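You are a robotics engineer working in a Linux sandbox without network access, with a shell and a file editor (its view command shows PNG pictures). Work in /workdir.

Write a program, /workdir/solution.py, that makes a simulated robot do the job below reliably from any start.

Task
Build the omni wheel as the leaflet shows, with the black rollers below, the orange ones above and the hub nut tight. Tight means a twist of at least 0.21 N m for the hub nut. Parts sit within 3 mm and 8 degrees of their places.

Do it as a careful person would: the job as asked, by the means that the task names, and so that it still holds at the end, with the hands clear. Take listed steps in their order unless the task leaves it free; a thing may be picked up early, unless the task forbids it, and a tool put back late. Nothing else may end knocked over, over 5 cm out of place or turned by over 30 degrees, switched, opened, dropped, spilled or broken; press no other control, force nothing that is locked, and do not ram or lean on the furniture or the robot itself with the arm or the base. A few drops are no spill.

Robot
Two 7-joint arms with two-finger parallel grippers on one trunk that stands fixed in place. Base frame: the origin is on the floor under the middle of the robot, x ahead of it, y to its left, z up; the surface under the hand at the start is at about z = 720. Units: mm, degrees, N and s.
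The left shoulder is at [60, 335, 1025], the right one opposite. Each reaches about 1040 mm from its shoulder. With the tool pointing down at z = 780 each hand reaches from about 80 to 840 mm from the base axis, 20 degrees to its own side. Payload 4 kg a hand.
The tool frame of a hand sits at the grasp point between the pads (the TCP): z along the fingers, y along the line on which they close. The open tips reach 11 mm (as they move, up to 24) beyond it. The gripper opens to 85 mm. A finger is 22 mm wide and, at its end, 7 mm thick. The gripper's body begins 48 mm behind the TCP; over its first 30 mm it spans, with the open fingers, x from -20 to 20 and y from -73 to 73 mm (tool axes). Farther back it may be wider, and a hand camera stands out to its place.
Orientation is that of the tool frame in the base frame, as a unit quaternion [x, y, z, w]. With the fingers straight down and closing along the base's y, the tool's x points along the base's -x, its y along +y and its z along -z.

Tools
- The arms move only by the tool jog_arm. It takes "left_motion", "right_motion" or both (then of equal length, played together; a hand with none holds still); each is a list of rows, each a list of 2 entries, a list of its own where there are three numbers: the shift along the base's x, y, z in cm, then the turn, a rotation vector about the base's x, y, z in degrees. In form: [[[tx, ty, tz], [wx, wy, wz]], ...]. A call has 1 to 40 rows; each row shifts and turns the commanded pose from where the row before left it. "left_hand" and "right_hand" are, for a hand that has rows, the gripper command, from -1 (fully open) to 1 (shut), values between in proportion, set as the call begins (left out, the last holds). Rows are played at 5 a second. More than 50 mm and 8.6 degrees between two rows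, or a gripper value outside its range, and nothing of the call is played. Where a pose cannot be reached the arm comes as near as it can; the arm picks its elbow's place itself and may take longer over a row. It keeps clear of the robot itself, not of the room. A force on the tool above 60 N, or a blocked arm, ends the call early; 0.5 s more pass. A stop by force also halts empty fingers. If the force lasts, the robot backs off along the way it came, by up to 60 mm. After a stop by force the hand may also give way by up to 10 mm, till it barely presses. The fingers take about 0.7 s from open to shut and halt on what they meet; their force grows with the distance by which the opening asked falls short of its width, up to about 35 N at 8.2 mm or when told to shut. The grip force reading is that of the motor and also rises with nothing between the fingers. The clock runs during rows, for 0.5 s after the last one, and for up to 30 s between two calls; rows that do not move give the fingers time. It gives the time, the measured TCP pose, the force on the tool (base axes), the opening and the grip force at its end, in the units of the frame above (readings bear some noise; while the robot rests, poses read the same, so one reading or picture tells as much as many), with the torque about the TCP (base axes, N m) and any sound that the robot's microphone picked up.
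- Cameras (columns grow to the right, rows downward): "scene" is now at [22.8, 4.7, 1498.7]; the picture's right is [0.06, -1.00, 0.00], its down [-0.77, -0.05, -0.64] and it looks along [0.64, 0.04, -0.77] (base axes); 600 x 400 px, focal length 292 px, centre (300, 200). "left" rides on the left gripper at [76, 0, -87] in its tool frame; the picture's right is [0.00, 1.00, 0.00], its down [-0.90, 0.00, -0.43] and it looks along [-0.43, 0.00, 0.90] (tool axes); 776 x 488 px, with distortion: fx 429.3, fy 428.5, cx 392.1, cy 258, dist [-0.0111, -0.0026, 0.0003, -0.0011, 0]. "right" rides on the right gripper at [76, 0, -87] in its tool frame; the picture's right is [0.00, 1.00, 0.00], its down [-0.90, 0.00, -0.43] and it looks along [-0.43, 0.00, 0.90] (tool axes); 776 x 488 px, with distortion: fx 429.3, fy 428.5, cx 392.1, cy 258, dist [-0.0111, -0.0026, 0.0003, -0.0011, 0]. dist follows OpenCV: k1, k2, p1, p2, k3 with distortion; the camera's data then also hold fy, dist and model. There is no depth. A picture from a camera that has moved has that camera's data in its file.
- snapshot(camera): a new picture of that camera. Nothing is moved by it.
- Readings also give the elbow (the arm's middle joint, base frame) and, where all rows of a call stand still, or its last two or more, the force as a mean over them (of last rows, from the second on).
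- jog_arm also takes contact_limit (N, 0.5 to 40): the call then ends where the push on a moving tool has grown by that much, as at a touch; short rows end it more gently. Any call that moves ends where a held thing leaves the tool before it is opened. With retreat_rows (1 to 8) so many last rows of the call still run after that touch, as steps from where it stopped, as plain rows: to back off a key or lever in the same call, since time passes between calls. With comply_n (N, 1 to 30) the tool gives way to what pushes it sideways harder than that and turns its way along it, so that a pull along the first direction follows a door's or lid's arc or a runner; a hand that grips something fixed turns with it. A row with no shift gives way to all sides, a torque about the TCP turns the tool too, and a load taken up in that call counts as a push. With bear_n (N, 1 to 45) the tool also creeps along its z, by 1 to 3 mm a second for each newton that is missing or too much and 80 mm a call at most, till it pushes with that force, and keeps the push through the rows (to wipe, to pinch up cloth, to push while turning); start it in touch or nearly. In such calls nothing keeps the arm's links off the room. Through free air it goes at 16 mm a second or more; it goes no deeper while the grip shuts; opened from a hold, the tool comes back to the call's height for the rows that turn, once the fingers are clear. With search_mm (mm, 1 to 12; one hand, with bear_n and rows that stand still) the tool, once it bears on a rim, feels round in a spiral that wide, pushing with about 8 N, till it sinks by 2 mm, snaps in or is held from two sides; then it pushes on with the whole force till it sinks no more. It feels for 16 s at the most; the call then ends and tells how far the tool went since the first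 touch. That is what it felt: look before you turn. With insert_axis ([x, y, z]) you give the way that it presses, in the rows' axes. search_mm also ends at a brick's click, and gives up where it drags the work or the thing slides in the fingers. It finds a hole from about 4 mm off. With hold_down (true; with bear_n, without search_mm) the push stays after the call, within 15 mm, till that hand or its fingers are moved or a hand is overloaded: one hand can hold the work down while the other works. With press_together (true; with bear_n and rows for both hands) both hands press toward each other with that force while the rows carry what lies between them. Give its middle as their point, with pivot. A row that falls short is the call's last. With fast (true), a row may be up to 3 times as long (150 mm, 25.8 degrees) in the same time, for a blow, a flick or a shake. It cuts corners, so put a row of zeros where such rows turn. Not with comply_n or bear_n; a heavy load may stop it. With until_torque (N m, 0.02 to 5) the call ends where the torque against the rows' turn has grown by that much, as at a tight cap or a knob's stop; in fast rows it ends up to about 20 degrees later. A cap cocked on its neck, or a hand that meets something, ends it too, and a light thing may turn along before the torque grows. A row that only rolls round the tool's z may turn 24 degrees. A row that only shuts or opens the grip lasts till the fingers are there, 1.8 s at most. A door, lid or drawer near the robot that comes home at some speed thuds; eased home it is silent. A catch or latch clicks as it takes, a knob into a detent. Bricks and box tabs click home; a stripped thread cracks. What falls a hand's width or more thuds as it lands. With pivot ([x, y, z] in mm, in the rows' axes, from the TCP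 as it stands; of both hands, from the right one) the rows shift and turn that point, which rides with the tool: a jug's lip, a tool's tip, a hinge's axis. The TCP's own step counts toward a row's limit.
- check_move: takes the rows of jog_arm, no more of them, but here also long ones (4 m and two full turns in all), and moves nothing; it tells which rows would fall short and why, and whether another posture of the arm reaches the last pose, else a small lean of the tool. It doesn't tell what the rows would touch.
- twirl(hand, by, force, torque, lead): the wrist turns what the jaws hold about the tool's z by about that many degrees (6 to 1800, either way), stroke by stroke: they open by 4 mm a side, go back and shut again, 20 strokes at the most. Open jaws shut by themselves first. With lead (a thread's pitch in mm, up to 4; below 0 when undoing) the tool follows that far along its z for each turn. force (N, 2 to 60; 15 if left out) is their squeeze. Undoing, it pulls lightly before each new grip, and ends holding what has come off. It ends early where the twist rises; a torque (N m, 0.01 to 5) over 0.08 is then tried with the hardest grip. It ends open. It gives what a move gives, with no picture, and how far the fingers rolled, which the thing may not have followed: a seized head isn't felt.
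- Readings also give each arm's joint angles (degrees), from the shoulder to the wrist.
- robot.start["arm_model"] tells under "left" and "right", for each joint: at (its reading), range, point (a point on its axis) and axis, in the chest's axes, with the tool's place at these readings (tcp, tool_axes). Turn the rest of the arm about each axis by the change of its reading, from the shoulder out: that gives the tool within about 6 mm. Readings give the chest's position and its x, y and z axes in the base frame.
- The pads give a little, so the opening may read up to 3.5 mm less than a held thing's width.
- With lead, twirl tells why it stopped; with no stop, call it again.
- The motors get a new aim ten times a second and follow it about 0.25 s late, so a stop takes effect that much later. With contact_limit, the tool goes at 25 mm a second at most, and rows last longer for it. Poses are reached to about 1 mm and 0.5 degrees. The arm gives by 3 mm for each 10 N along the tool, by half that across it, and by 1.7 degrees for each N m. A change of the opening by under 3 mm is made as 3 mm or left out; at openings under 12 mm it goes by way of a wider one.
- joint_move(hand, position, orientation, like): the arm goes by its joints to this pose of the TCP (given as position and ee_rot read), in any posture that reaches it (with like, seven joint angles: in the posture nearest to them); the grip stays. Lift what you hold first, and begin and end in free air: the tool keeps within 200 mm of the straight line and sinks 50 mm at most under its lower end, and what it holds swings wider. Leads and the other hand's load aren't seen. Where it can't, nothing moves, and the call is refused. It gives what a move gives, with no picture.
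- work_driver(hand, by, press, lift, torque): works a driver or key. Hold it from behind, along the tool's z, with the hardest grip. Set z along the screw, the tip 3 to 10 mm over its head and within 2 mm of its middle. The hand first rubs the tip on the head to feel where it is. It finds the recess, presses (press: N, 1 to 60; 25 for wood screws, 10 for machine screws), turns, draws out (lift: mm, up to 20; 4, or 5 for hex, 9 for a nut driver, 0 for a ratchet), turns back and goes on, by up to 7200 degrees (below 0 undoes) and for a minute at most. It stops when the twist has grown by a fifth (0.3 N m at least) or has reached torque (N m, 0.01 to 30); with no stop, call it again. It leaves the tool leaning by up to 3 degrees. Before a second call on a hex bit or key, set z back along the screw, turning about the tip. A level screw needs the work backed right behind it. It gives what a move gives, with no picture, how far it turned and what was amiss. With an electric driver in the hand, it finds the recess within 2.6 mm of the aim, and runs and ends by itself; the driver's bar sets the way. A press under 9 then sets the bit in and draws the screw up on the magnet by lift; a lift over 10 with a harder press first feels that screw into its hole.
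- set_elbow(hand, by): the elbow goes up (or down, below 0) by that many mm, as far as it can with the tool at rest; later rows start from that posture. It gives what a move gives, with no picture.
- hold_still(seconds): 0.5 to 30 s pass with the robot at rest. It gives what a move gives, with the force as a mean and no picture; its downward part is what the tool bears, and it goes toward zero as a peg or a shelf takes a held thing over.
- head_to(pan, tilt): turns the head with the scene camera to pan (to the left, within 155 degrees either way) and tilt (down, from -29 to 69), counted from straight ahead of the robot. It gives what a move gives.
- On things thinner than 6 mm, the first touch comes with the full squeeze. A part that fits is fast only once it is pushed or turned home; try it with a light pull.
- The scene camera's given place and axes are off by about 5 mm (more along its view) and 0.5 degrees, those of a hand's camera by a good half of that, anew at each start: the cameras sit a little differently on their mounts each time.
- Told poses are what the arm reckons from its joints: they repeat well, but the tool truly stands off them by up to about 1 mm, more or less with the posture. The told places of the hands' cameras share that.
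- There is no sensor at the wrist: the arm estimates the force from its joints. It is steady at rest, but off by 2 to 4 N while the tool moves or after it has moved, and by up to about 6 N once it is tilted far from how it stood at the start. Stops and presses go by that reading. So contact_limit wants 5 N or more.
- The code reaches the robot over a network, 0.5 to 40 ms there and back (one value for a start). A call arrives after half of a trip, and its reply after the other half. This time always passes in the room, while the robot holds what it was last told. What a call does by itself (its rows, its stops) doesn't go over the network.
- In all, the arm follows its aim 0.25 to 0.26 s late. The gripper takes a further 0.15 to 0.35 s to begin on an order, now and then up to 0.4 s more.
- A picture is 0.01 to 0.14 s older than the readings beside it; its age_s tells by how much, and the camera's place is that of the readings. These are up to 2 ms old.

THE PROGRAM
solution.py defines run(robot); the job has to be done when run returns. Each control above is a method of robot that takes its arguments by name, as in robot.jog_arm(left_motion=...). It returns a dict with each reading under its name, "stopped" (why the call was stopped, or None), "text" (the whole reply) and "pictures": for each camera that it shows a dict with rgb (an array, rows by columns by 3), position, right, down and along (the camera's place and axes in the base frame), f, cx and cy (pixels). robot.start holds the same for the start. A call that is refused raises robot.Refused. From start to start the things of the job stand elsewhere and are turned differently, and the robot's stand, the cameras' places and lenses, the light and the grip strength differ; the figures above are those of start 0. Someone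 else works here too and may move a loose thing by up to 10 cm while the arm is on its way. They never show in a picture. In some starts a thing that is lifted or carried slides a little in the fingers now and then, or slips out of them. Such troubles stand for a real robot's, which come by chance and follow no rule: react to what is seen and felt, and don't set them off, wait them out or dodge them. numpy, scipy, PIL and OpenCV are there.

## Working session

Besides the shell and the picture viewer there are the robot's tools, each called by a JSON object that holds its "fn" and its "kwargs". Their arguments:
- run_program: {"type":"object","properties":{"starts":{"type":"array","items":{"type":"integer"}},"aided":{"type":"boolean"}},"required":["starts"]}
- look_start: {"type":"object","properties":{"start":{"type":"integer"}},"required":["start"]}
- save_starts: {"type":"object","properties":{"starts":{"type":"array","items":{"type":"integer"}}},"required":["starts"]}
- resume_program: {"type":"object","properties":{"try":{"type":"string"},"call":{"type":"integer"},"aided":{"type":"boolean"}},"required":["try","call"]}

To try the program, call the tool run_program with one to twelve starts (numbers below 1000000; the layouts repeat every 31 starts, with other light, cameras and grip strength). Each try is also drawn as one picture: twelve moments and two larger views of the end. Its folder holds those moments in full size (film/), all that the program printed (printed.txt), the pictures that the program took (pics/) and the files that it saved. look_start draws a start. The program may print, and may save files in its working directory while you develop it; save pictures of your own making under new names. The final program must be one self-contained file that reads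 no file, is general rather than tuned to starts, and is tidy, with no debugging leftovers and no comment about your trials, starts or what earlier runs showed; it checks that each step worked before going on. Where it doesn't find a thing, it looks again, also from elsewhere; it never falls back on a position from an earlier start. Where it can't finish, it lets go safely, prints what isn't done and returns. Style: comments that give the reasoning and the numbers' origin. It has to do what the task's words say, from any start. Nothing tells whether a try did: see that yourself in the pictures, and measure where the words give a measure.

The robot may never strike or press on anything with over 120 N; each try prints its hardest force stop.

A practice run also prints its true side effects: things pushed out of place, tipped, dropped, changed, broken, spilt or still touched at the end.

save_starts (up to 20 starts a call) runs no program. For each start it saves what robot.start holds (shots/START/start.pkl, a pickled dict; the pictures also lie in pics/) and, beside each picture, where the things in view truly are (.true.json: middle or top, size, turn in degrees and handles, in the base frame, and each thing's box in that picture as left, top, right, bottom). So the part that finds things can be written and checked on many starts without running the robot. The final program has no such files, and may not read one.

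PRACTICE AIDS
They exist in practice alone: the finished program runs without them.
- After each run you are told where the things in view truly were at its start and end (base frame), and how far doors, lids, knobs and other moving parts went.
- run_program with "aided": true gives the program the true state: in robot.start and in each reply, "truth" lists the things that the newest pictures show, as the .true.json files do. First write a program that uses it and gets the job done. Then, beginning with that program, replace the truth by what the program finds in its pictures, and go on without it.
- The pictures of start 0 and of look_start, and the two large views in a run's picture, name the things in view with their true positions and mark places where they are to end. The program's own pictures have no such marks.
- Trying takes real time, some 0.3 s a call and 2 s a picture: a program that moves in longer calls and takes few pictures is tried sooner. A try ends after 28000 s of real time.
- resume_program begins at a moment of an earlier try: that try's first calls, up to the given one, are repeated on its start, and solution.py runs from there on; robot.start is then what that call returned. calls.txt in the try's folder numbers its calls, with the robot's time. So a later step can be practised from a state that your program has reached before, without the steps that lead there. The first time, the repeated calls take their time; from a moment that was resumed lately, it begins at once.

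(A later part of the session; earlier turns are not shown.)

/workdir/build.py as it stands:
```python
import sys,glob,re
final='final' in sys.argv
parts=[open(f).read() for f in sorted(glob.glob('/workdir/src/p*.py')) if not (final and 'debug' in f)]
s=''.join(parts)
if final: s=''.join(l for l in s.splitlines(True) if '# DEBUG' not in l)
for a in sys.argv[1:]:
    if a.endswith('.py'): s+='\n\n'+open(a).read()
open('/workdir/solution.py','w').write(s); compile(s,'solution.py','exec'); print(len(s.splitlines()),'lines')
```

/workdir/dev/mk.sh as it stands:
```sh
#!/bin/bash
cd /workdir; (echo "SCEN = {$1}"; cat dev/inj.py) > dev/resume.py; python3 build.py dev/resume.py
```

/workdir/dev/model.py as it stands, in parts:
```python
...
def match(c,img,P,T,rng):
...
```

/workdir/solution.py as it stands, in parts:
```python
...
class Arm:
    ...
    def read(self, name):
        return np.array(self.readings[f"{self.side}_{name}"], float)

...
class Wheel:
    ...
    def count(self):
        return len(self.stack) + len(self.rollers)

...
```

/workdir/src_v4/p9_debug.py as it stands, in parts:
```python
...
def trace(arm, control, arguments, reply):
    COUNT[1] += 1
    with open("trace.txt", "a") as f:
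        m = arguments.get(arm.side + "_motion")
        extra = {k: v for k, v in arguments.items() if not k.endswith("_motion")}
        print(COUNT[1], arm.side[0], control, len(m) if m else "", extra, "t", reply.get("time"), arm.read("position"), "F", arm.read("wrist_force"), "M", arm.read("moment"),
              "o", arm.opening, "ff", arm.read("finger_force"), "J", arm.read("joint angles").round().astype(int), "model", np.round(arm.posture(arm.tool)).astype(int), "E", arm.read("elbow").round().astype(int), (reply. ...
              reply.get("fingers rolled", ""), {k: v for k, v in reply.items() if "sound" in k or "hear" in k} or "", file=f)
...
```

```bash
cd /workdir/runs; grep -E "^(9[4-9]|10[0-9]|11[0-9]) " 048_start50/trace.txt | cut -c1-240; echo; grep -E "^(28[4-9]|29[0-2]) " 048_start31/trace.txt | cut -c1-300
```

```text
94 l jog_arm 9 {} t 191.0 [511.3 147.8 874.3] F [-1.4 -0.2 -1.1] M [ 0.03 -0.15 -0.01] o 28.7 ff 0.1 J [ 47  26  23 119   8  14 -23] model [388  66  30  77] E [ 191  198 1402]   
95 l jog_arm 8 {} t 193.2 [561.3  65.6 799.4] F [-0.5 -0.7  0.4] M [ 0.2  -0.16  0.03] o 28.7 ff 0.0 J [ 59  45  31 112  -1   2 -41] model [430  93  34 122] E [ 219   76 1321]   
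96 l snapshot  {'camera': 'left'} t None [561.3  65.6 799.4] F [-0.5 -0.7  0.4] M [ 0.2  -0.16  0.03] o 28.7 ff 0.0 J [ 59  45  31 112  -1   2 -41] model [430  93  34 122] E [ 219   76 1321]   
97 l jog_arm 4 {} t 194.9 [559.5  65.9 789.7] F [-0.5 -1.3 -0.8] M [ 0.35 -0.14  0.14] o 28.7 ff 0.0 J [ 59  46  30 112  -1   0 -41] model [427  96  34 124] E [ 223   73 1315]   
98 l jog_arm 9 {'contact_limit': 7} t 197.2 [559.2  65.6 770. ] F [-1.  -1.6 -1.1] M [ 0.28 -0.24  0.14] o 28.7 ff 0.0 J [ 58  48  29 112  -2  -2 -41] model [426 101  34 129] E [ 232   63 1301]   
99 l jog_arm 1 {'left_hand': 0.9929411764705882} t 198.6 [559.3  65.5 770. ] F [-1.1 -1.4 -1.1] M [ 0.26 -0.25  0.12] o 18.8 ff 45.0 J [ 58  48  29 112  -2  -2 -41] model [426 101  34 129] E [ 232   63 1301]   
100 l set_elbow  {'hand': 'left', 'by': 200} t 202.3 [559.6  65.7 770.1] F [-1.  -1.2 -0.7] M [ 0.24 -0.21  0.1 ] o 18.8 ff 44.7 J [ 47  46  13 112 -75 -12  37] model [426 101  34 129] E [ 270  111 1316]   
101 l jog_arm 16 {} t 206.2 [ 669.4 -123.6  815.2] F [-1.5 -0.7 -1.2] M [ 0.1  -0.26  0.16] o 18.8 ff 44.7 J [  14   66  -48   63 -129  -40  158] model [627   9  33  -2] E [ 434  247 1200]   
102 l jog_arm 11 {} t 208.3 [713.8 -61.  815. ] F [-0.7 -0.6 -1.5] M [ 0.09 -0.13  0.09] o 18.8 ff 45.0 J [ -1  90 -99  58 -91 -67 176] model [644 -12  39 -38] E [ 481  347 1031]   
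103 l set_elbow  {'hand': 'left', 'by': 200} t 209.3 [713.7 -61.3 815.4] F [-0.7 -0.7 -1.5] M [ 0.09 -0.13  0.09] o 18.8 ff 45.0 J [ -1  90 -99  58 -91 -67 176] model [644 -12  39 -38] E [ 481  347 1031]   
104 l jog_arm 12 {} t 210.5 [712.8 -60.1 857. ] F [-1.5 -1.2 -1.5] M [ 0.19 -0.06  0.1 ] o 18.8 ff 44.8 J [   0   88 -104   56  -90  -72  176] model [647 -10  43 -36] E [ 480  341 1044]   
105 l set_elbow  {'hand': 'left', 'by': 200} t 211.5 [713.  -59.9 857.4] F [-1.7 -0.9 -1.3] M [ 0.26 -0.2   0.06] o 18.8 ff 44.6 J [   0   87 -103   56  -91  -71  176] model [648 -11  44 -36] E [ 480  343 1050]   
106 l jog_arm 14 {} t 214.9 [631.7 -20.3 857.7] F [ 0.4 -0.6 -0.7] M [ 0.25 -0.07 -0.21] o 18.8 ff 44.6 J [  6  77 -90  73 -83 -88 104] model [591  36  46  57] E [ 468  299 1123]   
107 l set_elbow  {'hand': 'left', 'by': 200} t 218.1 [632.1 -20.4 858.2] F [-0.3  0.1  0.2] M [ 0.13 -0.05 -0.15] o 18.5 ff 44.1 J [  27   48  -17   74 -147  -45  125] model [591  36  47  57] E [ 342  192 1306]   
108 l jog_arm 15 {} t 221.6 [567.1  11.6 779.8] F [-0.8  0.4 -0.5] M [ 0.17 -0.1  -0.07] o 18.5 ff 45.0 J [  53   55    8   82 -142  -46   68] model [562  60  59 125] E [ 272   59 1267]   
109 l jog_arm 9 {'contact_limit': 7} t 224.0 [567.3  11.3 770.1] F [-0.9  1.1  2.2] M [ 0.   -0.02 -0.2 ] o 18.5 ff 44.7 J [  53   56    8   82 -141  -46   67] model [563  61  59 125] E [ 275   56 1261]   
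110 l jog_arm 1 {'left_hand': 0.39294117647058824} t 224.9 [567.2  11.4 768.8] F [-0.3 -0.2 -0.3] M [ 0.18 -0.04  0.  ] o 26.1 ff 0.1 J [  53   56    8   82 -141  -46   67] model [562  61  58 126] E [ 275   55 1260]   
111 l jog_arm 8 {} t 227.1 [567.2  11.6 855.9] F [ 0.3 -0.4 -0.6] M [ 0.13  0.   -0.12] o 26.1 ff 0.0 J [  52   48    6   81 -144  -54   74] model [570  55  65 117] E [ 257   89 1308]   
112 l jog_arm 9 {} t 229.4 [566.8  11.6 967.9] F [-0.2  0.3 -1.8] M [ 0.23 -0.11 -0.17] o 26.1 ff 0.1 J [  51   40    4   73 -146  -67   83] model [597  49  76 106] E [ 235  126 1349]   
113 l joint_move  {'hand': 'left', 'position': [495.1, 223.2, 1014.7], 'orientation': [-0.001, 1.0, -0.001, 0.0], 'like': [-9.0, 24.3, -33.7, 86.0, 13.7, 73.9, 153.7]} t 239.5 [ 494.9  223.5 1014.1] F [-0.9 -1.4  0.4] M [ 0.13 -0.12 -0.04] 
114 l jog_arm 10 {'left_hand': -1.0} t 242.7 [558.7  34.5 953.3] F [-0.4  0.3  0.5] M [ 0.    0.1  -0.12] o 85.1 ff 0.1 J [ 18  38 -28  75  26  65 130] model [ 586   22   64 -132] E [ 307  257 1358]   
115 l jog_arm 7 {} t 244.6 [590.5 -60.6 923. ] F [-1.8  0.6 -1.6] M [-0.07 -0.28 -0.26] o 85.1 ff 0.1 J [ 30  48 -24  63  32  65 123] model [ 632   28   64 -125] E [ 331  181 1310]   
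116 l snapshot  {'camera': 'left'} t None [590.5 -60.6 923. ] F [-1.8  0.6 -1.6] M [-0.07 -0.28 -0.26] o 85.1 ff 0.1 J [ 30  48 -24  63  32  65 123] model [ 632   28   64 -125] E [ 331  181 1310]   
117 l jog_arm 12 {} t 247.7 [467.8 179.6 930.8] F [-0.4 -0.7 -0.2] M [ 0.24 -0.09 -0.1 ] o 85.1 ff 0.1 J [  6  21 -22 106  15  48 102] model [449  23  50 -94] E [ 209  321 1418]   
118 l jog_arm 9 {} t 250.0 [375.9 359.9 937.1] F [-0.3 -0.9  0.1] M [ 0.3   0.03 -0.15] o 85.1 ff 0.0 J [-18   8 -13 120   2  49 109] model [375  16  51 -92] E [ 115  353 1441]   
119 l jog_arm 6 {} t 251.7 [329.8 450.  939.8] F [-1.  -0.8 -0.4] M [ 0.21 -0.12 -0.13] o 85.1 ff 0.0 J [-28   7  -5 121   1  52 113] model [369  15  54 -95] E [ 100  358 1443]   

284 r jog_arm 2 {} t 556.1 [642.5  -9.8 838.5] F [ 0.3  1.1 -1.9] M [-0.35  0.03  0.12] o 27.2 ff 21.7 J [ 19  58 -34  62  46  64 103] model [630 -31  60 110] E [ 396 -219 1253]   
285 r jog_arm 2 {} t 557.1 [642.8 -10.  838.1] F [0.9 0.7 0. ] M [-0.09  0.15  0.03] o 27.2 ff 22.0 J [ 19  58 -35  62  45  64 104] model [632 -30  60 111] E [ 397 -222 1252]   
286 r jog_arm 10 {'contact_limit': 7} t 559.6 [643.4 -10.1 832. ] F [ 1.2  1.2 -0.7] M [-0.19  0.15  0.03] o 27.2 ff 21.8 J [ 19  58 -34  62  45  64 103] model [632 -30  59 111] E [ 399 -221 1249]   
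287 r jog_arm 9 {'contact_limit': 7} t 562.2 [643.5  -9.7 820.7] F [-0.4  1.1 -0.4] M [-0.37  0.02  0.07] o 27.2 ff 21.5 J [ 19  59 -34  63  46  63 103] model [630 -31  58 110] E [ 402 -219 1244] stopped in row 9 (right hand): the force on the tool changed by as much as was asked; the   
288 r jog_arm 20 {'contact_limit': 12} t 566.7 [643.5  -9.7 820.3] F [-2.5 -2.2  6.7] M [-0.26  0.09  0.1 ] o 27.2 ff 21.8 J [ 19  59 -34  63  46  63 103] model [629 -31  58 110] E [ 401 -218 1244]   
289 r jog_arm 15 {} t 570.4 [ 723.5 -129.6  784.6] F [ 0.3 -0.1 -1.1] M [ 0.03  0.25 -0.02] o 27.2 ff 21.9 J [  8  64 -32  59  46  58 116] model [639 -30  54 123] E [ 433 -287 1215]   
290 r jog_arm 9 {'contact_limit': 7} t 572.7 [ 723.8 -130.   776.4] F [0.2 0.  1.5] M [-0.18  0.06 -0.03] o 27.2 ff 22.3 J [  8  64 -32  60  46  57 116] model [639 -30  53 123] E [ 435 -286 1211]   
291 r jog_arm 1 {'right_hand': 0.18823529411764706} t 573.8 [ 723.8 -130.   774.9] F [ 1.   0.8 -0.1] M [-0.21  0.19 -0.18] o 34.4 ff 0.0 J [  8  64 -32  60  46  57 116] model [639 -30  53 123] E [ 435 -286 1211]   
292 r jog_arm 8 {} t 576.0 [ 723.8 -130.1  856.2] F [-0.3  0.2 -0.6] M [-0.07 -0.19 -0.1 ] o 34.4 ff 0.1 J [  7  59 -36  56  44  66 119] model [650 -27  61 126] E [ 417 -293 1245]   
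```

```bash
cd /workdir; cat > dev/bend.py <<'E'
import glob,re,sys,numpy as np
for f in sorted(sum((glob.glob(f'/workdir/runs/{p}_*/trace.txt') for p in sys.argv[1:]),[])):
    rows=[]
    for l in open(f):
        m=re.match(r'(\d+) ([lr]) (\w+).*? J \[([^\]]*)\] model \[([^\]]*)\] E \[([^\]]*)\]',l)
        if m: rows.append((int(m[1]),m[2],m[3],np.array(m[4].split(),int),np.array(m[5].split(),int),np.array(m[6].split(),int)))
    out=[]
    for i,r in enumerate(rows):
        if r[3][5]<12 and (i==0 or rows[i-1][3][5]>=12):
            out.append(f"{r[0]}{r[1]}: J6 {rows[i-2][3][5]}>{rows[i-1][3][5]}>{r[3][5]} model {rows[i-1][4][2]}>{r[4][2]}")
    print(f.split('/')[-2], 'set_elbow',sum(r[2]=='set_elbow' for r in rows), 'min',min(r[3][5] for r in rows), out)
E
python3 dev/bend.py 024 048; python3 dev/stats.py 048 | cut -c1-220
```

```text
024_start14 set_elbow 14 min -13 ['66l: J6 52>52>8 model 54>18', '218l: J6 19>19>7 model 36>5', '231r: J6 35>20>6 model 31>35']
024_start16 set_elbow 16 min -13 ['75l: J6 13>12>10 model 34>34', '89l: J6 65>27>8 model 41>36', '97l: J6 14>13>9 model 31>31', '127l: J6 13>13>11 model 36>34', '208r: J6 52>52>6 model 54>21', '242r: J6 76>76>-9 model 77>19', '271r: J6 23>35>9 model 51>5']
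024_start17 set_elbow 12 min -13 ['83r: J6 35>36>2 model 48>24', '104r: J6 44>44>0 model 51>2', '116l: J6 52>29>5 model 32>21', '222l: J6 48>48>8 model 57>10', '236r: J6 52>23>-8 model 27>21']
024_start42 set_elbow 17 min -74 ['78l: J6 35>17>3 model 29>33', '96l: J6 72>72>10 model 74>37']
024_start46 set_elbow 17 min -15 ['87l: J6 28>17>5 model 33>38', '104l: J6 77>35>9 model 44>36', '227r: J6 51>60>-6 model 59>22', '254r: J6 71>68>-10 model 67>13']
024_start9 set_elbow 16 min -12 ['76l: J6 50>52>9 model 54>19', '219l: J6 39>39>8 model 47>5', '232r: J6 25>14>6 model 34>35']
048_start31 set_elbow 17 min -13 ['82r: J6 36>36>1 model 47>2', '98r: J6 42>45>2 model 53>24', '110l: J6 52>31>10 model 33>21', '213l: J6 41>43>10 model 51>21', '249r: J6 52>23>-8 model 27>22']
048_start34 set_elbow 20 min -14 ['79r: J6 54>54>7 model 60>27', '96l: J6 52>23>-6 model 27>22', '111l: J6 78>39>-9 model 39>20', '236l: J6 27>28>11 model 45>11', '259r: J6 31>17>-2 model 29>33']
048_start36 set_elbow 19 min -14 ['77r: J6 47>48>-4 model 57>27', '90l: J6 52>24>-8 model 29>35', '117l: J6 25>23>-2 model 36>30', '241l: J6 49>49>3 model 57>23', '253r: J6 52>17>-4 model 26>30']
048_start38 set_elbow 12 min -13 ['78l: J6 14>13>11 model 35>34', '92l: J6 60>34>11 model 45>37', '112l: J6 65>34>1 model 44>34', '197r: J6 52>18>-7 model 24>22', '230r: J6 79>79>-9 model 80>19']
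048_start41 set_elbow 15 min -12 ['76r: J6 39>13>-2 model 14>1', '89l: J6 35>21>8 model 30>31', '108l: J6 69>40>2 model 40>33', '209r: J6 52>16>-7 model 22>21', '217r: J6 39>39>-7 model 37>21', '269r: J6 12>12>11 model 6>6', '271r: J6 11>12>10 model 6>5']
048_start44 set_elbow 15 min -12 ['86r: J6 42>42>1 model 53>25', '99l: J6 30>12>2 model 28>28', '117l: J6 73>35>-6 model 40>22', '238l: J6 48>15>8 model 17>10', '252r: J6 52>22>-7 model 27>21']
048_start49 set_elbow 17 min -17 ['117l: J6 42>42>-12 model 39>11', '137l: J6 77>77>-9 model 78>20', '255l: J6 30>12>7 model 11>6', '270r: J6 26>19>9 model 33>36']
048_start50 set_elbow 15 min -88 ['83r: J6 35>17>-2 model 19>1', '95l: J6 32>14>2 model 30>34', '127l: J6 36>22>7 model 30>31', '240r: J6 52>22>-7 model 27>22', '260r: J6 75>24>-9 model 30>19', '290r: J6 98>54>10 model 52>6']
048_start31 mount [0.95, 0.99] seen min 0.68 held min 0.71 wheel min 0.71 slot min 0.55 off [0.57 0.72 0.71 0.01 2.74 2.75] shaft min 0.74
    roller tries 12 short [0.81 0.44 0.2  0.18 0.15] entered [-0.4, -0.17, -0.3, -0.54] seat [0.3, 0.7, 0.46] nut [5.91] [' F 5.59', ' F 3.18', ' F 0.73', ' F 0.79', ' F 0.43', ' T 0.71', ' T 0.78'] put 3 home 0 trouble 
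048_start34 mount [0.91, 0.99] seen min 0.66 held min 0.65 wheel min 0.68 slot min 0.61 off [0.53 0.65 0.11 0.01 1.83 2.84] shaft min 0.73
    roller tries 12 short [1.06 0.45 0.38 0.09 0.01] entered [-0.58, -0.13, -0.55] seat [0.82, 0.87, -0.05] nut [5.92] [' F 5.53', ' F 3.22', ' F 0.71', ' T 0.65', ' T 0.69'] put 1 home 0 trouble 0
048_start36 mount [0.99, 0.98] seen min 0.68 held min 0.65 wheel min 0.66 slot min 0.60 off [0.58 0.73 0.15 0.04 2.46 2.57] shaft min 0.73
    roller tries 12 short [ 0.38  0.01 -0.19 -0.19 -0.27] entered [0.31, -0.79, -0.25] seat [0.41, 0.91, 0.75] nut [4.77] [' F 5.24', ' F 2.92', ' F 0.09', ' T 0.03', ' T -0.1'] put 0 home 0 trouble 0
048_start38 mount [0.94, 0.98] seen min 0.67 held min 0.63 wheel min 0.66 slot min 0.62 off [1.17 0.8  0.12 0.03 2.71 2.82] shaft min 0.72
    roller tries 13 short [6.3  1.05 0.9  0.81 0.64] entered [-0.29, 0.07, -0.91] seat [0.61, 0.37, -0.01] nut [4.08] [' F 5.37', ' F 2.8', ' F 0.44', ' F 0.48', ' T 0.51', ' T 0.4'] put 2 home 0 trouble 0
048_start41 mount [0.99, 0.9] seen min 0.70 held min 0.70 wheel min 0.72 slot min 0.52 off [1.04 0.86 0.12 0.01 1.82 2.81] shaft min 0.71
    roller tries 12 short [ 0.33  0.12  0.04 -0.09 -0.16] entered [0.55, -0.42, 0.38] seat [0.75, 0.78, 0.78] nut [5.1] [' F 5.56', ' F 3.34', ' F 0.69', ' F 0.71', ' F 0.62', ' T 0.72', ' T 0.7'] put 2 home 0 trouble 1
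048_start44 mount [0.99, 0.96] seen min 0.65 held min 0.67 wheel min 0.59 slot min 0.63 off [0.49 0.64 0.11 0.01 1.35 2.49] shaft min 0.72
    roller tries 13 short [ 8.03  0.15  0.06  0.02 -0.04] entered [-0.87, 0.99, -0.75] seat [0.43, 0.99, 0.65] nut [4.83] [' F 5.2', ' F 2.92', ' F 0.34', ' T 0.23', ' T 0.23'] put 1 home 0 trouble 0
048_start49 mount [0.97, 0.95] seen min 0.71 held min 0.66 wheel min 0.67 slot min 0.57 off [0.49 0.81 0.14 0.01 2.91 2.92] shaft min 0.75
    roller tries 12 short [ 0.83  0.76  0.46  0.18 -0.02] entered [-0.34, -0.21, -0.57] seat [0.16, 0.89, 0.63] nut [4.5] [' F 5.15', ' F 2.69', ' F 0.26', ' T 0.28', ' T 0.25'] put 1 home 0 trouble 2
048_start50 mount [0.99, 0.98] seen min 0.65 held min 0.63 wheel min 0.68 slot min 0.54 off [0.97 0.83 0.42 0.01 1.73 2.75] shaft min 0.72
    roller tries 12 short [ 0.15  0.11 -0.13 -0.15 -0.27] entered [0.67, 0.25, 0.79] seat [0.47, 0.95, 1.39] nut [4.33] [' F 5.13', ' F 2.58', ' F 0.19', ' T 0.4', ' T 0.34'] put 3 home 1 trouble 3
```

```bash
cd /workdir; python3 - <<'E'
import glob,re,sys,numpy as np
for f in sorted(sum((glob.glob(f'/workdir/runs/{p}_*/trace.txt') for p in ('024','048')),[])):
    rows={'l':[],'r':[]}
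    for l in open(f):
        m=re.match(r'(\d+) ([lr]) (\w+).*? J \[([^\]]*)\] model \[([^\]]*)\] E \[([^\]]*)\]',l)
        if m: rows[m[2]].append((int(m[1]),m[2],m[3],np.array(m[4].split(),int),np.array(m[5].split(),int),np.array(m[6].split(),int)))
    for R in rows.values():
        for i,r in enumerate(R):
            if r[2]=='set_elbow' and abs(R[i-1][3][5])<15:
                print(f.split('/')[-2], r[0], r[1], 'before',R[i-1][3][4:], 'after', r[3][4:], 'next', R[i+1][3][4:], R[i+2][3][4:], 'Ey', R[i-1][5][1], r[5][1])
E
grep -E "^(9[3-9]|10[0-6]) " runs/024_start42/trace.txt | cut -c1-200
```

```text
024_start14 236 r before [ 24   2 -70] after [  82   11 -123] next [  43   52 -106] [  43   52 -106] Ey -50 -91
024_start16 77 l before [  0  10 -42] after [ 57  17 -92] next [44 38 12] [44 38 12] Ey 55 109
024_start16 91 l before [-15   8 -32] after [  71   20 -109] next [ 36  49 -70] [ 36  49 -70] Ey 44 123
024_start42 83 l before [-10   1 -33] after [  62    7 -103] next [52 48 35] [-27  39  91] Ey 63 91
024_start42 102 l before [-30  -6 -19] after [-69 -15  24] next [-130  -44   94] [-130  -44   94] Ey 52 96
024_start46 92 l before [  3   1 -56] after [  89   18 -134] next [53 56 20] [ 0 46 46] Ey 25 91
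024_start46 109 l before [  7   6 -53] after [  65   12 -106] next [ 47  51 -82] [ 47  51 -82] Ey 44 83
024_start9 237 r before [ -7   0 -38] after [ -9   0 -36] next [-19  46 -68] [-19  46 -68] Ey -46 -47
048_start34 264 r before [ 55  -8 -98] after [-50  -8  11] next [-49  48 -44] [-49  48 -44] Ey -44 -99
048_start36 95 l before [ 10 -13 -53] after [-26 -14 -14] next [11 34 68] [17 47 94] Ey 64 101
048_start36 258 r before [ 22  -9 -57] after [-40 -11  10] next [-38  58 -52] [-38  58 -52] Ey -99 -149
048_start38 97 l before [-40   5 -13] after [  69   10 -116] next [ 44  41 -20] [42 38 12] Ey 17 62
048_start41 113 l before [ 47  -3 -90] after [-64  -6  25] next [-49  46 -20] [-49  46 -20] Ey 57 87
048_start50 100 l before [ -2  -2 -41] after [-75 -12  37] next [-129  -40  158] [-91 -67 176] Ey 63 111
93 l jog_arm 8 {} t 197.8 [558.4 -34.2 855.1] F [ 1.1 -1.6 -0.8] M [ 0.22  0.24 -0.39] o 24.3 ff 0.0 J [ 10  52 -20  75 -23  53 114] model [ 588  -23   53 -113] E [ 386  278 1285]   
94 l jog_arm 14 {'left_hand': -1.0} t 202.5 [579.6 -59.7 877.8] F [ 1.2  0.4 -0.6] M [ 0.08  0.35 -0.03] o 85.3 ff 0.0 J [ 38  54  -3  53   8  72 108] model [ 662   20   74 -101] E [ 331  127 1275]   
95 l snapshot  {'camera': 'left'} t None [579.6 -59.7 877.8] F [ 1.2  0.4 -0.6] M [ 0.08  0.35 -0.03] o 85.3 ff 0.0 J [ 38  54  -3  53   8  72 108] model [ 662   20   74 -101] E [ 331  127 1275]   
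96 l jog_arm 26 {'left_hand': 0.3294117647058824} t 209.6 [513.8  59.7 856.1] F [ 1.3 -2.1 -0.9] M [ 0.32  0.01 -0.16] o 28.9 ff 0.0 J [ 72  38  43 116 -23  10 -13] model [410  80  37 106] E [ 145   8
97 l jog_arm 6 {} t 211.3 [510.2  64.6 799.6] F [ 0.  -1.8  1.6] M [0.33 0.13 0.23] o 28.9 ff 0.1 J [ 66  43  33 119 -28  -2 -17] model [392  97  36 131] E [ 184   70 1331]   
98 l snapshot  {'camera': 'left'} t None [510.2  64.6 799.6] F [ 0.  -1.8  1.6] M [0.33 0.13 0.23] o 28.9 ff 0.1 J [ 66  43  33 119 -28  -2 -17] model [392  97  36 131] E [ 184   70 1331]   
99 l jog_arm 4 {} t 212.9 [509.9  63.9 790.8] F [ 0.8 -0.3  0.9] M [0.05 0.14 0.02] o 28.9 ff 0.0 J [ 67  45  34 119 -30  -2 -18] model [393  99  38 135] E [ 182   57 1321]   
100 l jog_arm 8 {'contact_limit': 7} t 215.1 [510.2  63.9 771. ] F [ 0.6 -1.4  0.2] M [ 0.26 -0.21 -0.09] o 28.9 ff 0.1 J [ 65  47  30 119 -30  -6 -19] model [393 103  38 139] E [ 197   52 1309]   
101 l jog_arm 1 {'left_hand': 0.9929411764705882} t 216.2 [510.2  63.8 771. ] F [ 0.8 -1.5 -0.2] M [ 0.28 -0.21 -0.06] o 18.9 ff 28.8 J [ 65  47  30 119 -30  -6 -19] model [392 103  38 139] E [ 197   
102 l set_elbow  {'hand': 'left', 'by': 200} t 218.5 [510.3  64.1 771.1] F [-0.5 -1.  -1.2] M [ 0.17 -0.21 -0.26] o 18.4 ff 28.3 J [ 54  44  14 118 -69 -15  24] model [393 103  38 139] E [ 239   96 13
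103 l jog_arm 19 {} t 223.0 [ 588.5 -102.9  791.3] F [-1.2 -1.9  0.7] M [0.31 0.03 0.03] o 18.4 ff 28.3 J [  51   57   -3   74 -130  -44   94] model [593  63  52  92] E [ 288   61 1255]   
104 l snapshot  {'camera': 'left'} t None [ 588.5 -102.9  791.3] F [-1.2 -1.9  0.7] M [0.31 0.03 0.03] o 18.4 ff 28.3 J [  51   57   -3   74 -130  -44   94] model [593  63  52  92] E [ 288   61 1255] 
105 l jog_arm 5 {} t 224.9 [ 587.  -102.8  784.5] F [-0.2 -2.1 -0.2] M [ 0.4  -0.06  0.04] o 18.4 ff 28.7 J [  51   58   -3   74 -130  -44   93] model [595  63  52  93] E [ 288   57 1250]   
106 l jog_arm 9 {'contact_limit': 7} t 227.2 [ 587.  -102.5  774.8] F [ 0.1 -2.9  2.4] M [0.32 0.21 0.18] o 18.4 ff 28.8 J [  51   58   -2   74 -130  -43   92] model [594  64  51  94] E [ 289   54 124
```

```bash
cd /workdir; python3 - <<'E'
s=open('build.py').read()
if 'blank lines' not in s:
    s=s.replace("for a in sys.argv[1:]:","s=re.sub(r'\\n+(# -{20,})',r'\\n\\n\\n\\1',s)  # two blank lines before each section\nfor a in sys.argv[1:]:")
    open('build.py','w').write(s)
E
python3 build.py final; cp solution.py final_candidate.py; awk 'length>120{print FNR": "length}' solution.py; grep -nE "DEBUG|log\(|show\(|trace\(|open\(|pickle|truth|FILLS|six\(|checkpoint" solution.py; grep -n "#" solution.py | grep -iE "start [0-9]|trial|run |earlier|seen in|tried" ; python3 -c "
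import re
s=open('solution.py').read()
print(re.findall(r'\n{4,}',s), s.count('print('))
import runpy; runpy.run_path('solution.py')"; sed -n '/^class Job/,/def carry/p' solution.py | head -70; tail -22 solution.py
```

```text
1813 lines
384:        logs = np.log(self.smooth + 8)  # 8: keeps the grain of dark pixels small
1321:            with suppress(Trouble):  # if it can't now, it is tried again in the next round
[] 3
class Job:
    def __init__(self, robot):
        readings = dict(robot.start)
        self.robot = robot
        self.arms = [Arm(robot, readings, side) for side in ("left", "right")]
        self.bench, self.wheel = Bench(), None
        self.doubts = []  # places where a part may have gone astray
        self.stuck = 0    # rounds since the last part went in
        self.random = np.random.default_rng(0)

    def jitter(self):
        """A random cost that makes repeated attempts differ."""
        return self.random.uniform(0, 0.15 * min(self.stuck, 6))

    # ------------------------------------------------------------ moving

    def raised(self, tool, height=CLEAR):
        return up(max(self.bench.level + height + 28 - tool[2, 3], 0), tool)  # 28: the leaning fingertips

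    def withdraw(self, arm, height=CLEAR):
        arm.move(self.raised(arm.aim, height), pace=20)

    def park(self, arm):
        """Ahead of its own shoulder, out of the other arm's way, with no more of a turn than is needed."""
        if not arm.parked:
            spots = [shift(330, 450 * arm.outward, self.bench.level + 200) @ turn("z", yaw * arm.outward) @ DOWN
                     for yaw in range(90, 271, 30)]
            arm.move(self.raised(arm.aim), min(spots, key=lambda spot: abs(arm.posture(spot)[3] - arm.roll)))
            arm.parked = True

    def other(self, arm):
        return self.arms[arm is self.arms[0]]

    def unwind(self, arm):
        """Takes an arm back to the posture of the start, from high enough for its swing."""
        with suppress(Trouble):  # from such a posture, a move need not end exactly
            self.withdraw(arm, 200)
        if arm.tool[2, 3] > self.bench.level + 200:
            with suppress(Trouble):  # if it can't now, it is tried again in the next round
                self.park(self.other(arm))
                arm.go_home()

    def travel(self, arm, target, opening):
        """Takes an empty hand up, across and down."""
        self.park(self.other(arm))
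        arm.move(self.raised(arm.aim), self.raised(target), target, opening=opening)

    def carry(self, arm, target):
            with suppress(Trouble):
                if arm.load:  # it did not get to a free place: set the part on what is below
                    arm.lower(self.bench.level)
                    arm.release(6)
                self.park(arm)

    def report(self):
        if self.done:
            return "The wheel is built and its hub nut is tight."
        if not self.wheel:
            return "Not done: the kit was not found, so nothing is built."
        return f"Not done: {self.wheel.count} of 16 parts are in; next would be the {self.wheel.next_kind.name}."


def run(robot):
    job = Job(robot)
    try:
        job.work()
    except Exception as error:  # whatever it is, the hands must not be left in the work
        print(f"Stopped by {error!r}.")
    job.let_go()
    print(job.report())
```

{"fn": "run_program", "kwargs": {"starts": [20,21,22,23,24,25,26,27,28,29], "aided": false}}

```text
start 20: the program ran to its end; ended at 889 s after 373 calls; force stops 0; side effects: none; picture: runs/049_start20/film.png
truly, at the start (base frame, mm): black roller middle [565.0, 165.0, 750.0], turned -90.0 degrees; black roller middle [565.0, 225.0, 750.0], turned -90.0 degrees; black roller middle [565.0, 285.0, 750.0], turned -90.0 degrees; black roller middle [637.0, 165.0, 750.0], turned -90.0 degrees; black roller middle [637.0, 225.0, 750.0], turned -90.0 degrees; black roller middle [637.0, 285.0, 750.0], turned -90.0 degrees; orange roller middle [565.0, -85.0, 750.0], turned -90.0 degrees; orange roller middle [565.0, -145.0, 750.0], turned -90.0 degrees; orange roller middle [565.0, -205.0, 750.0], turned -90.0 degrees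; orange roller middle [637.0, -85.0, 750.0], turned -90.0 degrees; orange roller middle [637.0, -145.0, 750.0], turned -90.0 degrees; orange roller middle [637.0, -205.0, 750.0], turned -90.0 degrees; middle plate middle [747.0, 220.0, 752.0], turned -90.0 degrees; cover plate middle [747.0, -140.0, 748.0], turned -90.0 degrees; thrust collar middle [762.0, 88.0, 744.0], turned -90.0 degrees; hub nut middle [762.0, -8.0, 747.0], turned -90.0 degrees
truly, at the end (base frame, mm): black roller middle [677.0, 20.0, 751.0], turned -31.0 degrees; black roller middle [641.0, 0.0, 751.0], turned -91.0 degrees; orange roller middle [622.0, 75.0, 776.0], turned -61.0 degrees; orange roller middle [682.0, 39.0, 776.0], turned 179.0 degrees; orange roller middle [602.0, 41.0, 776.0], turned 179.0 degrees; orange roller middle [621.0, 6.0, 776.0], turned -121.0 degrees; orange roller middle [661.0, 5.0, 776.0], turned -61.0 degrees; orange roller middle [663.0, 74.0, 776.0], turned -121.0 degrees; middle plate middle [642.0, 40.0, 767.0], turned -91.0 degrees; cover plate middle [642.0, 40.0, 788.0], turned -91.0 degrees; thrust collar middle [642.0, 40.0, 800.0], turned -90.0 degrees; hub nut middle [642.0, 40.0, 812.0], turned -53.0 degrees
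Trying again: the black roller is no longer where it was.
The wheel is built and its hub nut is tight.

start 21: the program ran to its end; ended at 879 s after 350 calls; force stops 0; side effects: none; picture: runs/049_start21/film.png
truly, at the start (base frame, mm): black roller middle [565.0, 115.0, 750.0], turned -90.0 degrees; black roller middle [565.0, 175.0, 750.0], turned -90.0 degrees; black roller middle [565.0, 235.0, 750.0], turned -90.0 degrees; black roller middle [637.0, 115.0, 750.0], turned -90.0 degrees; black roller middle [637.0, 175.0, 750.0], turned -90.0 degrees; black roller middle [637.0, 235.0, 750.0], turned -90.0 degrees; orange roller middle [565.0, -135.0, 750.0], turned -90.0 degrees; orange roller middle [565.0, -195.0, 750.0], turned -90.0 degrees; orange roller middle [565.0, -255.0, 750.0], turned -90.0 degrees; orange roller middle [637.0, -135.0, 750.0], turned -90.0 degrees; orange roller middle [637.0, -195.0, 750.0], turned -90.0 degrees; orange roller middle [637.0, -255.0, 750.0], turned -90.0 degrees; middle plate middle [747.0, 170.0, 752.0], turned -90.0 degrees; cover plate middle [747.0, -190.0, 748.0], turned -90.0 degrees; thrust collar middle [762.0, 38.0, 744.0], turned -90.0 degrees; hub nut middle [762.0, -58.0, 747.0], turned -90.0 degrees
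truly, at the end (base frame, mm): black roller middle [676.0, 10.0, 751.0], turned -149.0 degrees; black roller middle [642.0, 30.0, 751.0], turned -89.0 degrees; black roller middle [607.0, 10.0, 751.0], turned 151.0 degrees; orange roller middle [683.0, -10.0, 776.0], turned -180.0 degrees; orange roller middle [623.0, 25.0, 776.0], turned -60.0 degrees; orange roller middle [662.0, 25.0, 776.0], turned -120.0 degrees; orange roller middle [602.0, -10.0, 776.0], turned -179.0 degrees; orange roller middle [663.0, -44.0, 776.0], turned -60.0 degrees; orange roller middle [623.0, -45.0, 776.0], turned -119.0 degrees; middle plate middle [642.0, -10.0, 767.0], turned -90.0 degrees; cover plate middle [642.0, -10.0, 788.0], turned -90.0 degrees; thrust collar middle [642.0, -10.0, 800.0], turned -90.0 degrees; hub nut middle [642.0, -10.0, 812.0], turned -57.0 degrees
Trying again: the black roller is no longer where it was.
The wheel is built and its hub nut is tight.

start 22: the program ran to its end; ended at 859 s after 339 calls; force stops 0; side effects: none; picture: runs/049_start22/film.png
truly, at the start (base frame, mm): black roller middle [565.0, 165.0, 750.0], turned -90.0 degrees; black roller middle [565.0, 225.0, 750.0], turned -90.0 degrees; black roller middle [565.0, 285.0, 750.0], turned -90.0 degrees; black roller middle [637.0, 165.0, 750.0], turned -90.0 degrees; black roller middle [637.0, 225.0, 750.0], turned -90.0 degrees; black roller middle [637.0, 285.0, 750.0], turned -90.0 degrees; orange roller middle [565.0, -85.0, 750.0], turned -90.0 degrees; orange roller middle [565.0, -145.0, 750.0], turned -90.0 degrees; orange roller middle [565.0, -205.0, 750.0], turned -90.0 degrees; orange roller middle [637.0, -85.0, 750.0], turned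 -90.0 degrees; orange roller middle [637.0, -145.0, 750.0], turned -90.0 degrees; orange roller middle [637.0, -205.0, 750.0], turned -90.0 degrees; middle plate middle [747.0, 220.0, 752.0], turned -90.0 degrees; cover plate middle [747.0, -140.0, 748.0], turned -90.0 degrees; thrust collar middle [762.0, 88.0, 744.0], turned -90.0 degrees; hub nut middle [762.0, -8.0, 747.0], turned -90.0 degrees
truly, at the end (base frame, mm): black roller middle [607.0, 20.0, 751.0], turned 30.0 degrees; black roller middle [641.0, 80.0, 751.0], turned -90.0 degrees; black roller middle [607.0, 60.0, 751.0], turned 150.0 degrees; orange roller middle [601.0, 40.0, 776.0], turned 179.0 degrees; orange roller middle [662.0, 75.0, 776.0], turned -121.0 degrees; orange roller middle [622.0, 6.0, 776.0], turned -120.0 degrees; orange roller middle [661.0, 6.0, 776.0], turned -60.0 degrees; orange roller middle [621.0, 75.0, 776.0], turned -60.0 degrees; middle plate middle [642.0, 40.0, 767.0], turned -90.0 degrees; cover plate middle [641.0, 40.0, 788.0], turned -90.0 degrees; thrust collar middle [642.0, 40.0, 800.0], turned -91.0 degrees; hub nut middle [642.0, 40.0, 812.0], turned -57.0 degrees
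Trying again: the cover plate is no longer where it was.
The wheel is built and its hub nut is tight.

start 23: the program ran to its end; ended at 908 s after 371 calls; force stops 0; side effects: none; picture: runs/049_start23/film.png
truly, at the start (base frame, mm): black roller middle [565.0, 15.0, 750.0], turned -90.0 degrees; black roller middle [565.0, 75.0, 750.0], turned -90.0 degrees; black roller middle [565.0, 135.0, 750.0], turned -90.0 degrees; black roller middle [637.0, 15.0, 750.0], turned -90.0 degrees; black roller middle [637.0, 75.0, 750.0], turned -90.0 degrees; black roller middle [637.0, 135.0, 750.0], turned -90.0 degrees; orange roller middle [565.0, -235.0, 750.0], turned -90.0 degrees; orange roller middle [565.0, -295.0, 750.0], turned -90.0 degrees; orange roller middle [565.0, -355.0, 750.0], turned -90.0 degrees; orange roller middle [637.0, -235.0, 750.0], turned -90.0 degrees; orange roller middle [637.0, -295.0, 750.0], turned -90.0 degrees; orange roller middle [637.0, -355.0, 750.0], turned -90.0 degrees; middle plate middle [747.0, 70.0, 752.0], turned -90.0 degrees; cover plate middle [747.0, -290.0, 748.0], turned -90.0 degrees; thrust collar middle [762.0, -62.0, 744.0], turned -90.0 degrees; hub nut middle [762.0, -158.0, 747.0], turned -90.0 degrees
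truly, at the end (base frame, mm): black roller middle [677.0, -91.0, 751.0], turned -150.0 degrees; black roller middle [642.0, -150.0, 751.0], turned -90.0 degrees; black roller middle [642.0, -70.0, 751.0], turned -90.0 degrees; black roller middle [607.0, -91.0, 751.0], turned 151.0 degrees; black roller middle [608.0, -131.0, 751.0], turned 31.0 degrees; black roller middle [676.0, -130.0, 751.0], turned -30.0 degrees; orange roller middle [622.0, -76.0, 776.0], turned -60.0 degrees; orange roller middle [602.0, -111.0, 776.0], turned -180.0 degrees; orange roller middle [622.0, -145.0, 776.0], turned -120.0 degrees; orange roller middle [662.0, -76.0, 776.0], turned -120.0 degrees; orange roller middle [662.0, -145.0, 776.0], turned -60.0 degrees; middle plate middle [642.0, -110.0, 767.0], turned 150.0 degrees; cover plate middle [642.0, -110.0, 788.0], turned -90.0 degrees; thrust collar middle [642.0, -110.0, 800.0], turned -90.0 degrees; hub nut middle [642.0, -110.0, 812.0], turned -114.0 degrees
The wheel is built and its hub nut is tight.

start 24: the program ran to its end; ended at 1147 s after 424 calls; force stops 0; side effects: none; picture: runs/049_start24/film.png
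truly, at the start (base frame, mm): black roller middle [565.0, 215.0, 750.0], turned -90.0 degrees; black roller middle [565.0, 275.0, 750.0], turned -90.0 degrees; black roller middle [565.0, 335.0, 750.0], turned -90.0 degrees; black roller middle [637.0, 215.0, 750.0], turned -90.0 degrees; black roller middle [637.0, 275.0, 750.0], turned -90.0 degrees; black roller middle [637.0, 335.0, 750.0], turned -90.0 degrees; orange roller middle [565.0, -35.0, 750.0], turned -90.0 degrees; orange roller middle [565.0, -95.0, 750.0], turned -90.0 degrees; orange roller middle [565.0, -155.0, 750.0], turned -90.0 degrees; orange roller middle [637.0, -35.0, 750.0], turned -90.0 degrees; orange roller middle [637.0, -95.0, 750.0], turned -90.0 degrees; orange roller middle [637.0, -155.0, 750.0], turned -90.0 degrees; middle plate middle [747.0, 270.0, 752.0], turned -90.0 degrees; cover plate middle [747.0, -90.0, 748.0], turned -90.0 degrees; thrust collar middle [762.0, 138.0, 744.0], turned -90.0 degrees; hub nut middle [762.0, 42.0, 747.0], turned -90.0 degrees
truly, at the end (base frame, mm): black roller middle [607.0, 71.0, 751.0], turned 29.0 degrees; black roller middle [677.0, 69.0, 751.0], turned -31.0 degrees; black roller middle [641.0, 50.0, 751.0], turned -91.0 degrees; orange roller middle [622.0, 55.0, 776.0], turned -121.0 degrees; orange roller middle [682.0, 90.0, 776.0], turned 179.0 degrees; orange roller middle [662.0, 55.0, 776.0], turned -61.0 degrees; orange roller middle [662.0, 124.0, 776.0], turned -121.0 degrees; orange roller middle [602.0, 90.0, 776.0], turned 179.0 degrees; orange roller middle [623.0, 125.0, 776.0], turned -61.0 degrees; middle plate middle [642.0, 90.0, 767.0], turned -91.0 degrees; cover plate middle [642.0, 90.0, 788.0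], turned -91.0 degrees; thrust collar middle [642.0, 90.0, 800.0], turned -91.0 degrees; hub nut middle [642.0, 90.0, 812.0], turned -54.0 degrees
Trying again: the black roller is no longer where it was.
The wheel is built and its hub nut is tight.

start 25: the program ran to its end; ended at 1086 s after 480 calls; force stops 0; side effects: none; picture: runs/049_start25/film.png
truly, at the start (base frame, mm): black roller middle [515.0, 65.0, 750.0], turned -90.0 degrees; black roller middle [515.0, 125.0, 750.0], turned -90.0 degrees; black roller middle [515.0, 185.0, 750.0], turned -90.0 degrees; black roller middle [587.0, 65.0, 750.0], turned -90.0 degrees; black roller middle [587.0, 125.0, 750.0], turned -90.0 degrees; black roller middle [587.0, 185.0, 750.0], turned -90.0 degrees; orange roller middle [515.0, -185.0, 750.0], turned -90.0 degrees; orange roller middle [515.0, -245.0, 750.0], turned -90.0 degrees; orange roller middle [515.0, -305.0, 750.0], turned -90.0 degrees; orange roller middle [587.0, -185.0, 750.0], turned -90.0 degrees; orange roller middle [587.0, -245.0, 750.0], turned -90.0 degrees; orange roller middle [587.0, -305.0, 750.0], turned -90.0 degrees; middle plate middle [697.0, 120.0, 752.0], turned -90.0 degrees; cover plate middle [697.0, -240.0, 748.0], turned -90.0 degrees; thrust collar middle [712.0, -12.0, 744.0], turned -90.0 degrees; hub nut middle [712.0, -108.0, 747.0], turned -90.0 degrees
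truly, at the end (base frame, mm): black roller middle [592.0, -100.0, 751.0], turned -89.0 degrees; black roller middle [557.0, -80.0, 751.0], turned 31.0 degrees; black roller middle [627.0, -80.0, 751.0], turned -29.0 degrees; black roller middle [557.0, -41.0, 751.0], turned 151.0 degrees; black roller middle [592.0, -21.0, 751.0], turned -89.0 degrees; black roller middle [626.0, -40.0, 751.0], turned -149.0 degrees; orange roller middle [612.0, -95.0, 776.0], turned -60.0 degrees; orange roller middle [552.0, -60.0, 776.0], turned -180.0 degrees; orange roller middle [612.0, -25.0, 776.0], turned 61.0 degrees; orange roller middle [632.0, -60.0, 776.0], turned -180.0 degrees; orange roller middle [572.0, -26.0, 776.0], turned -60.0 degrees; orange roller middle [572.0, -94.0, 776.0], turned -120.0 degrees; middle plate middle [592.0, -60.0, 767.0], turned -90.0 degrees; cover plate middle [592.0, -60.0, 788.0], turned -90.0 degrees; thrust collar middle [592.0, -60.0, 800.0], turned -90.0 degrees; hub nut middle [592.0, -60.0, 812.0], turned -120.0 degrees
The wheel is built and its hub nut is tight.

start 26: the program ran to its end; ended at 1063 s after 422 calls; force stops 0; side effects: none; picture: runs/049_start26/film.png
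truly, at the start (base frame, mm): black roller middle [515.0, 165.0, 750.0], turned -90.0 degrees; black roller middle [515.0, 225.0, 750.0], turned -90.0 degrees; black roller middle [515.0, 285.0, 750.0], turned -90.0 degrees; black roller middle [587.0, 165.0, 750.0], turned -90.0 degrees; black roller middle [587.0, 225.0, 750.0], turned -90.0 degrees; black roller middle [587.0, 285.0, 750.0], turned -90.0 degrees; orange roller middle [515.0, -85.0, 750.0], turned -90.0 degrees; orange roller middle [515.0, -145.0, 750.0], turned -90.0 degrees; orange roller middle [515.0, -205.0, 750.0], turned -90.0 degrees; orange roller middle [587.0, -85.0, 750.0], turned -90.0 degrees; orange roller middle [587.0, -145.0, 750.0], turned -90.0 degrees; orange roller middle [587.0, -205.0, 750.0], turned -90.0 degrees; middle plate middle [697.0, 220.0, 752.0], turned -90.0 degrees; cover plate middle [697.0, -140.0, 748.0], turned -90.0 degrees; thrust collar middle [712.0, 88.0, 744.0], turned -90.0 degrees; hub nut middle [712.0, -8.0, 747.0], turned -90.0 degrees
truly, at the end (base frame, mm): orange roller middle [552.0, 41.0, 776.0], turned 179.0 degrees; middle plate middle [592.0, 40.0, 767.0], turned -91.0 degrees; cover plate middle [592.0, 40.0, 788.0], turned -31.0 degrees; hub nut middle [592.0, 40.0, 812.0], turned -116.0 degrees
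Trying again: the black roller slipped out of the fingers.
Trying again: the black roller does not go into its slot.
Trying again: the cover plate slipped out of the fingers.
The wheel is built and its hub nut is tight.

start 27: the program ran to its end; ended at 962 s after 410 calls; force stops 0; side effects: none; picture: runs/049_start27/film.png
truly, at the start (base frame, mm): black roller middle [515.0, 65.0, 750.0], turned -90.0 degrees; black roller middle [515.0, 125.0, 750.0], turned -90.0 degrees; black roller middle [515.0, 185.0, 750.0], turned -90.0 degrees; black roller middle [587.0, 65.0, 750.0], turned -90.0 degrees; black roller middle [587.0, 125.0, 750.0], turned -90.0 degrees; black roller middle [587.0, 185.0, 750.0], turned -90.0 degrees; orange roller middle [515.0, -185.0, 750.0], turned -90.0 degrees; orange roller middle [515.0, -245.0, 750.0], turned -90.0 degrees; orange roller middle [515.0, -305.0, 750.0], turned -90.0 degrees; orange roller middle [587.0, -185.0, 750.0], turned -90.0 degrees; orange roller middle [587.0, -245.0, 750.0], turned -90.0 degrees; orange roller middle [587.0, -305.0, 750.0], turned -90.0 degrees; middle plate middle [697.0, 120.0, 752.0], turned -90.0 degrees; cover plate middle [697.0, -240.0, 748.0], turned -90.0 degrees; thrust collar middle [712.0, -12.0, 744.0], turned -90.0 degrees; hub nut middle [712.0, -108.0, 747.0], turned -90.0 degrees
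truly, at the end (base frame, mm): black roller middle [557.0, -40.0, 751.0], turned 151.0 degrees; black roller middle [591.0, -20.0, 751.0], turned -89.0 degrees; black roller middle [626.0, -40.0, 751.0], turned -149.0 degrees; orange roller middle [552.0, -59.0, 776.0], turned 179.0 degrees; orange roller middle [611.0, -95.0, 776.0], turned -61.0 degrees; orange roller middle [612.0, -26.0, 776.0], turned 60.0 degrees; orange roller middle [632.0, -60.0, 776.0], turned 179.0 degrees; orange roller middle [572.0, -25.0, 776.0], turned -60.0 degrees; orange roller middle [571.0, -94.0, 776.0], turned -121.0 degrees; middle plate middle [592.0, -60.0, 767.0], turned -90.0 degrees; cover plate middle [592.0, -60.0, 788.0], turned -91.0 degrees; thrust collar middle [592.0, -60.0, 800.0], turned -89.0 degrees; hub nut middle [592.0, -60.0, 812.0], turned -117.0 degrees
The wheel is built and its hub nut is tight.

start 28: the program ran to its end; ended at 899 s after 368 calls; force stops 0; side effects: none; picture: runs/049_start28/film.png
truly, at the start (base frame, mm): black roller middle [565.0, 115.0, 750.0], turned -90.0 degrees; black roller middle [565.0, 175.0, 750.0], turned -90.0 degrees; black roller middle [565.0, 235.0, 750.0], turned -90.0 degrees; black roller middle [637.0, 115.0, 750.0], turned -90.0 degrees; black roller middle [637.0, 175.0, 750.0], turned -90.0 degrees; black roller middle [637.0, 235.0, 750.0], turned -90.0 degrees; orange roller middle [565.0, -135.0, 750.0], turned -90.0 degrees; orange roller middle [565.0, -195.0, 750.0], turned -90.0 degrees; orange roller middle [565.0, -255.0, 750.0], turned -90.0 degrees; orange roller middle [637.0, -135.0, 750.0], turned -90.0 degrees; orange roller middle [637.0, -195.0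, 750.0], turned -90.0 degrees; orange roller middle [637.0, -255.0, 750.0], turned -90.0 degrees; middle plate middle [747.0, 170.0, 752.0], turned -90.0 degrees; cover plate middle [747.0, -190.0, 748.0], turned -90.0 degrees; thrust collar middle [762.0, 38.0, 744.0], turned -90.0 degrees; hub nut middle [762.0, -58.0, 747.0], turned -90.0 degrees
truly, at the end (base frame, mm): black roller middle [607.0, 11.0, 751.0], turned -30.0 degrees; black roller middle [641.0, -50.0, 751.0], turned -90.0 degrees; black roller middle [607.0, -30.0, 751.0], turned 29.0 degrees; orange roller middle [623.0, 25.0, 776.0], turned -61.0 degrees; orange roller middle [682.0, -10.0, 776.0], turned 179.0 degrees; orange roller middle [663.0, 24.0, 776.0], turned -121.0 degrees; orange roller middle [662.0, -45.0, 776.0], turned -61.0 degrees; orange roller middle [602.0, -10.0, 776.0], turned 179.0 degrees; orange roller middle [622.0, -44.0, 776.0], turned -121.0 degrees; middle plate middle [642.0, -10.0, 767.0], turned -91.0 degrees; cover plate middle [642.0, -10.0, 788.0], turned -91.0 degrees; thrust collar middle [642.0, -10.0, 800.0], turned -91.0 degrees; hub nut middle [642.0, -10.0, 812.0], turned -54.0 degrees
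Trying again: the black rollers are not all seen in their slots.
The wheel is built and its hub nut is tight.

start 29: the program ran to its end; ended at 920 s after 368 calls; force stops 0; side effects: none; picture: runs/049_start29/film.png
truly, at the start (base frame, mm): black roller middle [565.0, 115.0, 750.0], turned -90.0 degrees; black roller middle [565.0, 175.0, 750.0], turned -90.0 degrees; black roller middle [565.0, 235.0, 750.0], turned -90.0 degrees; black roller middle [637.0, 115.0, 750.0], turned -90.0 degrees; black roller middle [637.0, 175.0, 750.0], turned -90.0 degrees; black roller middle [637.0, 235.0, 750.0], turned -90.0 degrees; orange roller middle [565.0, -135.0, 750.0], turned -90.0 degrees; orange roller middle [565.0, -195.0, 750.0], turned -90.0 degrees; orange roller middle [565.0, -255.0, 750.0], turned -90.0 degrees; orange roller middle [637.0, -135.0, 750.0], turned -90.0 degrees; orange roller middle [637.0, -195.0, 750.0], turned -90.0 degrees; orange roller middle [637.0, -255.0, 750.0], turned -90.0 degrees; middle plate middle [747.0, 170.0, 752.0], turned -90.0 degrees; cover plate middle [747.0, -190.0, 748.0], turned -90.0 degrees; thrust collar middle [762.0, 38.0, 744.0], turned -90.0 degrees; hub nut middle [762.0, -58.0, 747.0], turned -90.0 degrees
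truly, at the end (base frame, mm): black roller middle [642.0, 30.0, 751.0], turned -91.0 degrees; black roller middle [677.0, 10.0, 751.0], turned -151.0 degrees; black roller middle [608.0, 10.0, 751.0], turned 149.0 degrees; orange roller middle [682.0, -10.0, 776.0], turned 178.0 degrees; orange roller middle [622.0, 25.0, 776.0], turned -61.0 degrees; orange roller middle [661.0, -44.0, 776.0], turned -61.0 degrees; orange roller middle [602.0, -9.0, 776.0], turned 179.0 degrees; orange roller middle [662.0, 25.0, 776.0], turned -121.0 degrees; orange roller middle [622.0, -44.0, 776.0], turned -121.0 degrees; middle plate middle [642.0, -10.0, 767.0], turned -91.0 degrees; cover plate middle [642.0, -10.0, 788.0], turned -91.0 degrees; thrust collar middle [642.0, -10.0, 800.0], turned -91.0 degrees; hub nut middle [642.0, -10.0, 812.0], turned -57.0 degrees
Trying again: the orange roller slipped out of the fingers.
The wheel is built and its hub nut is tight.
```

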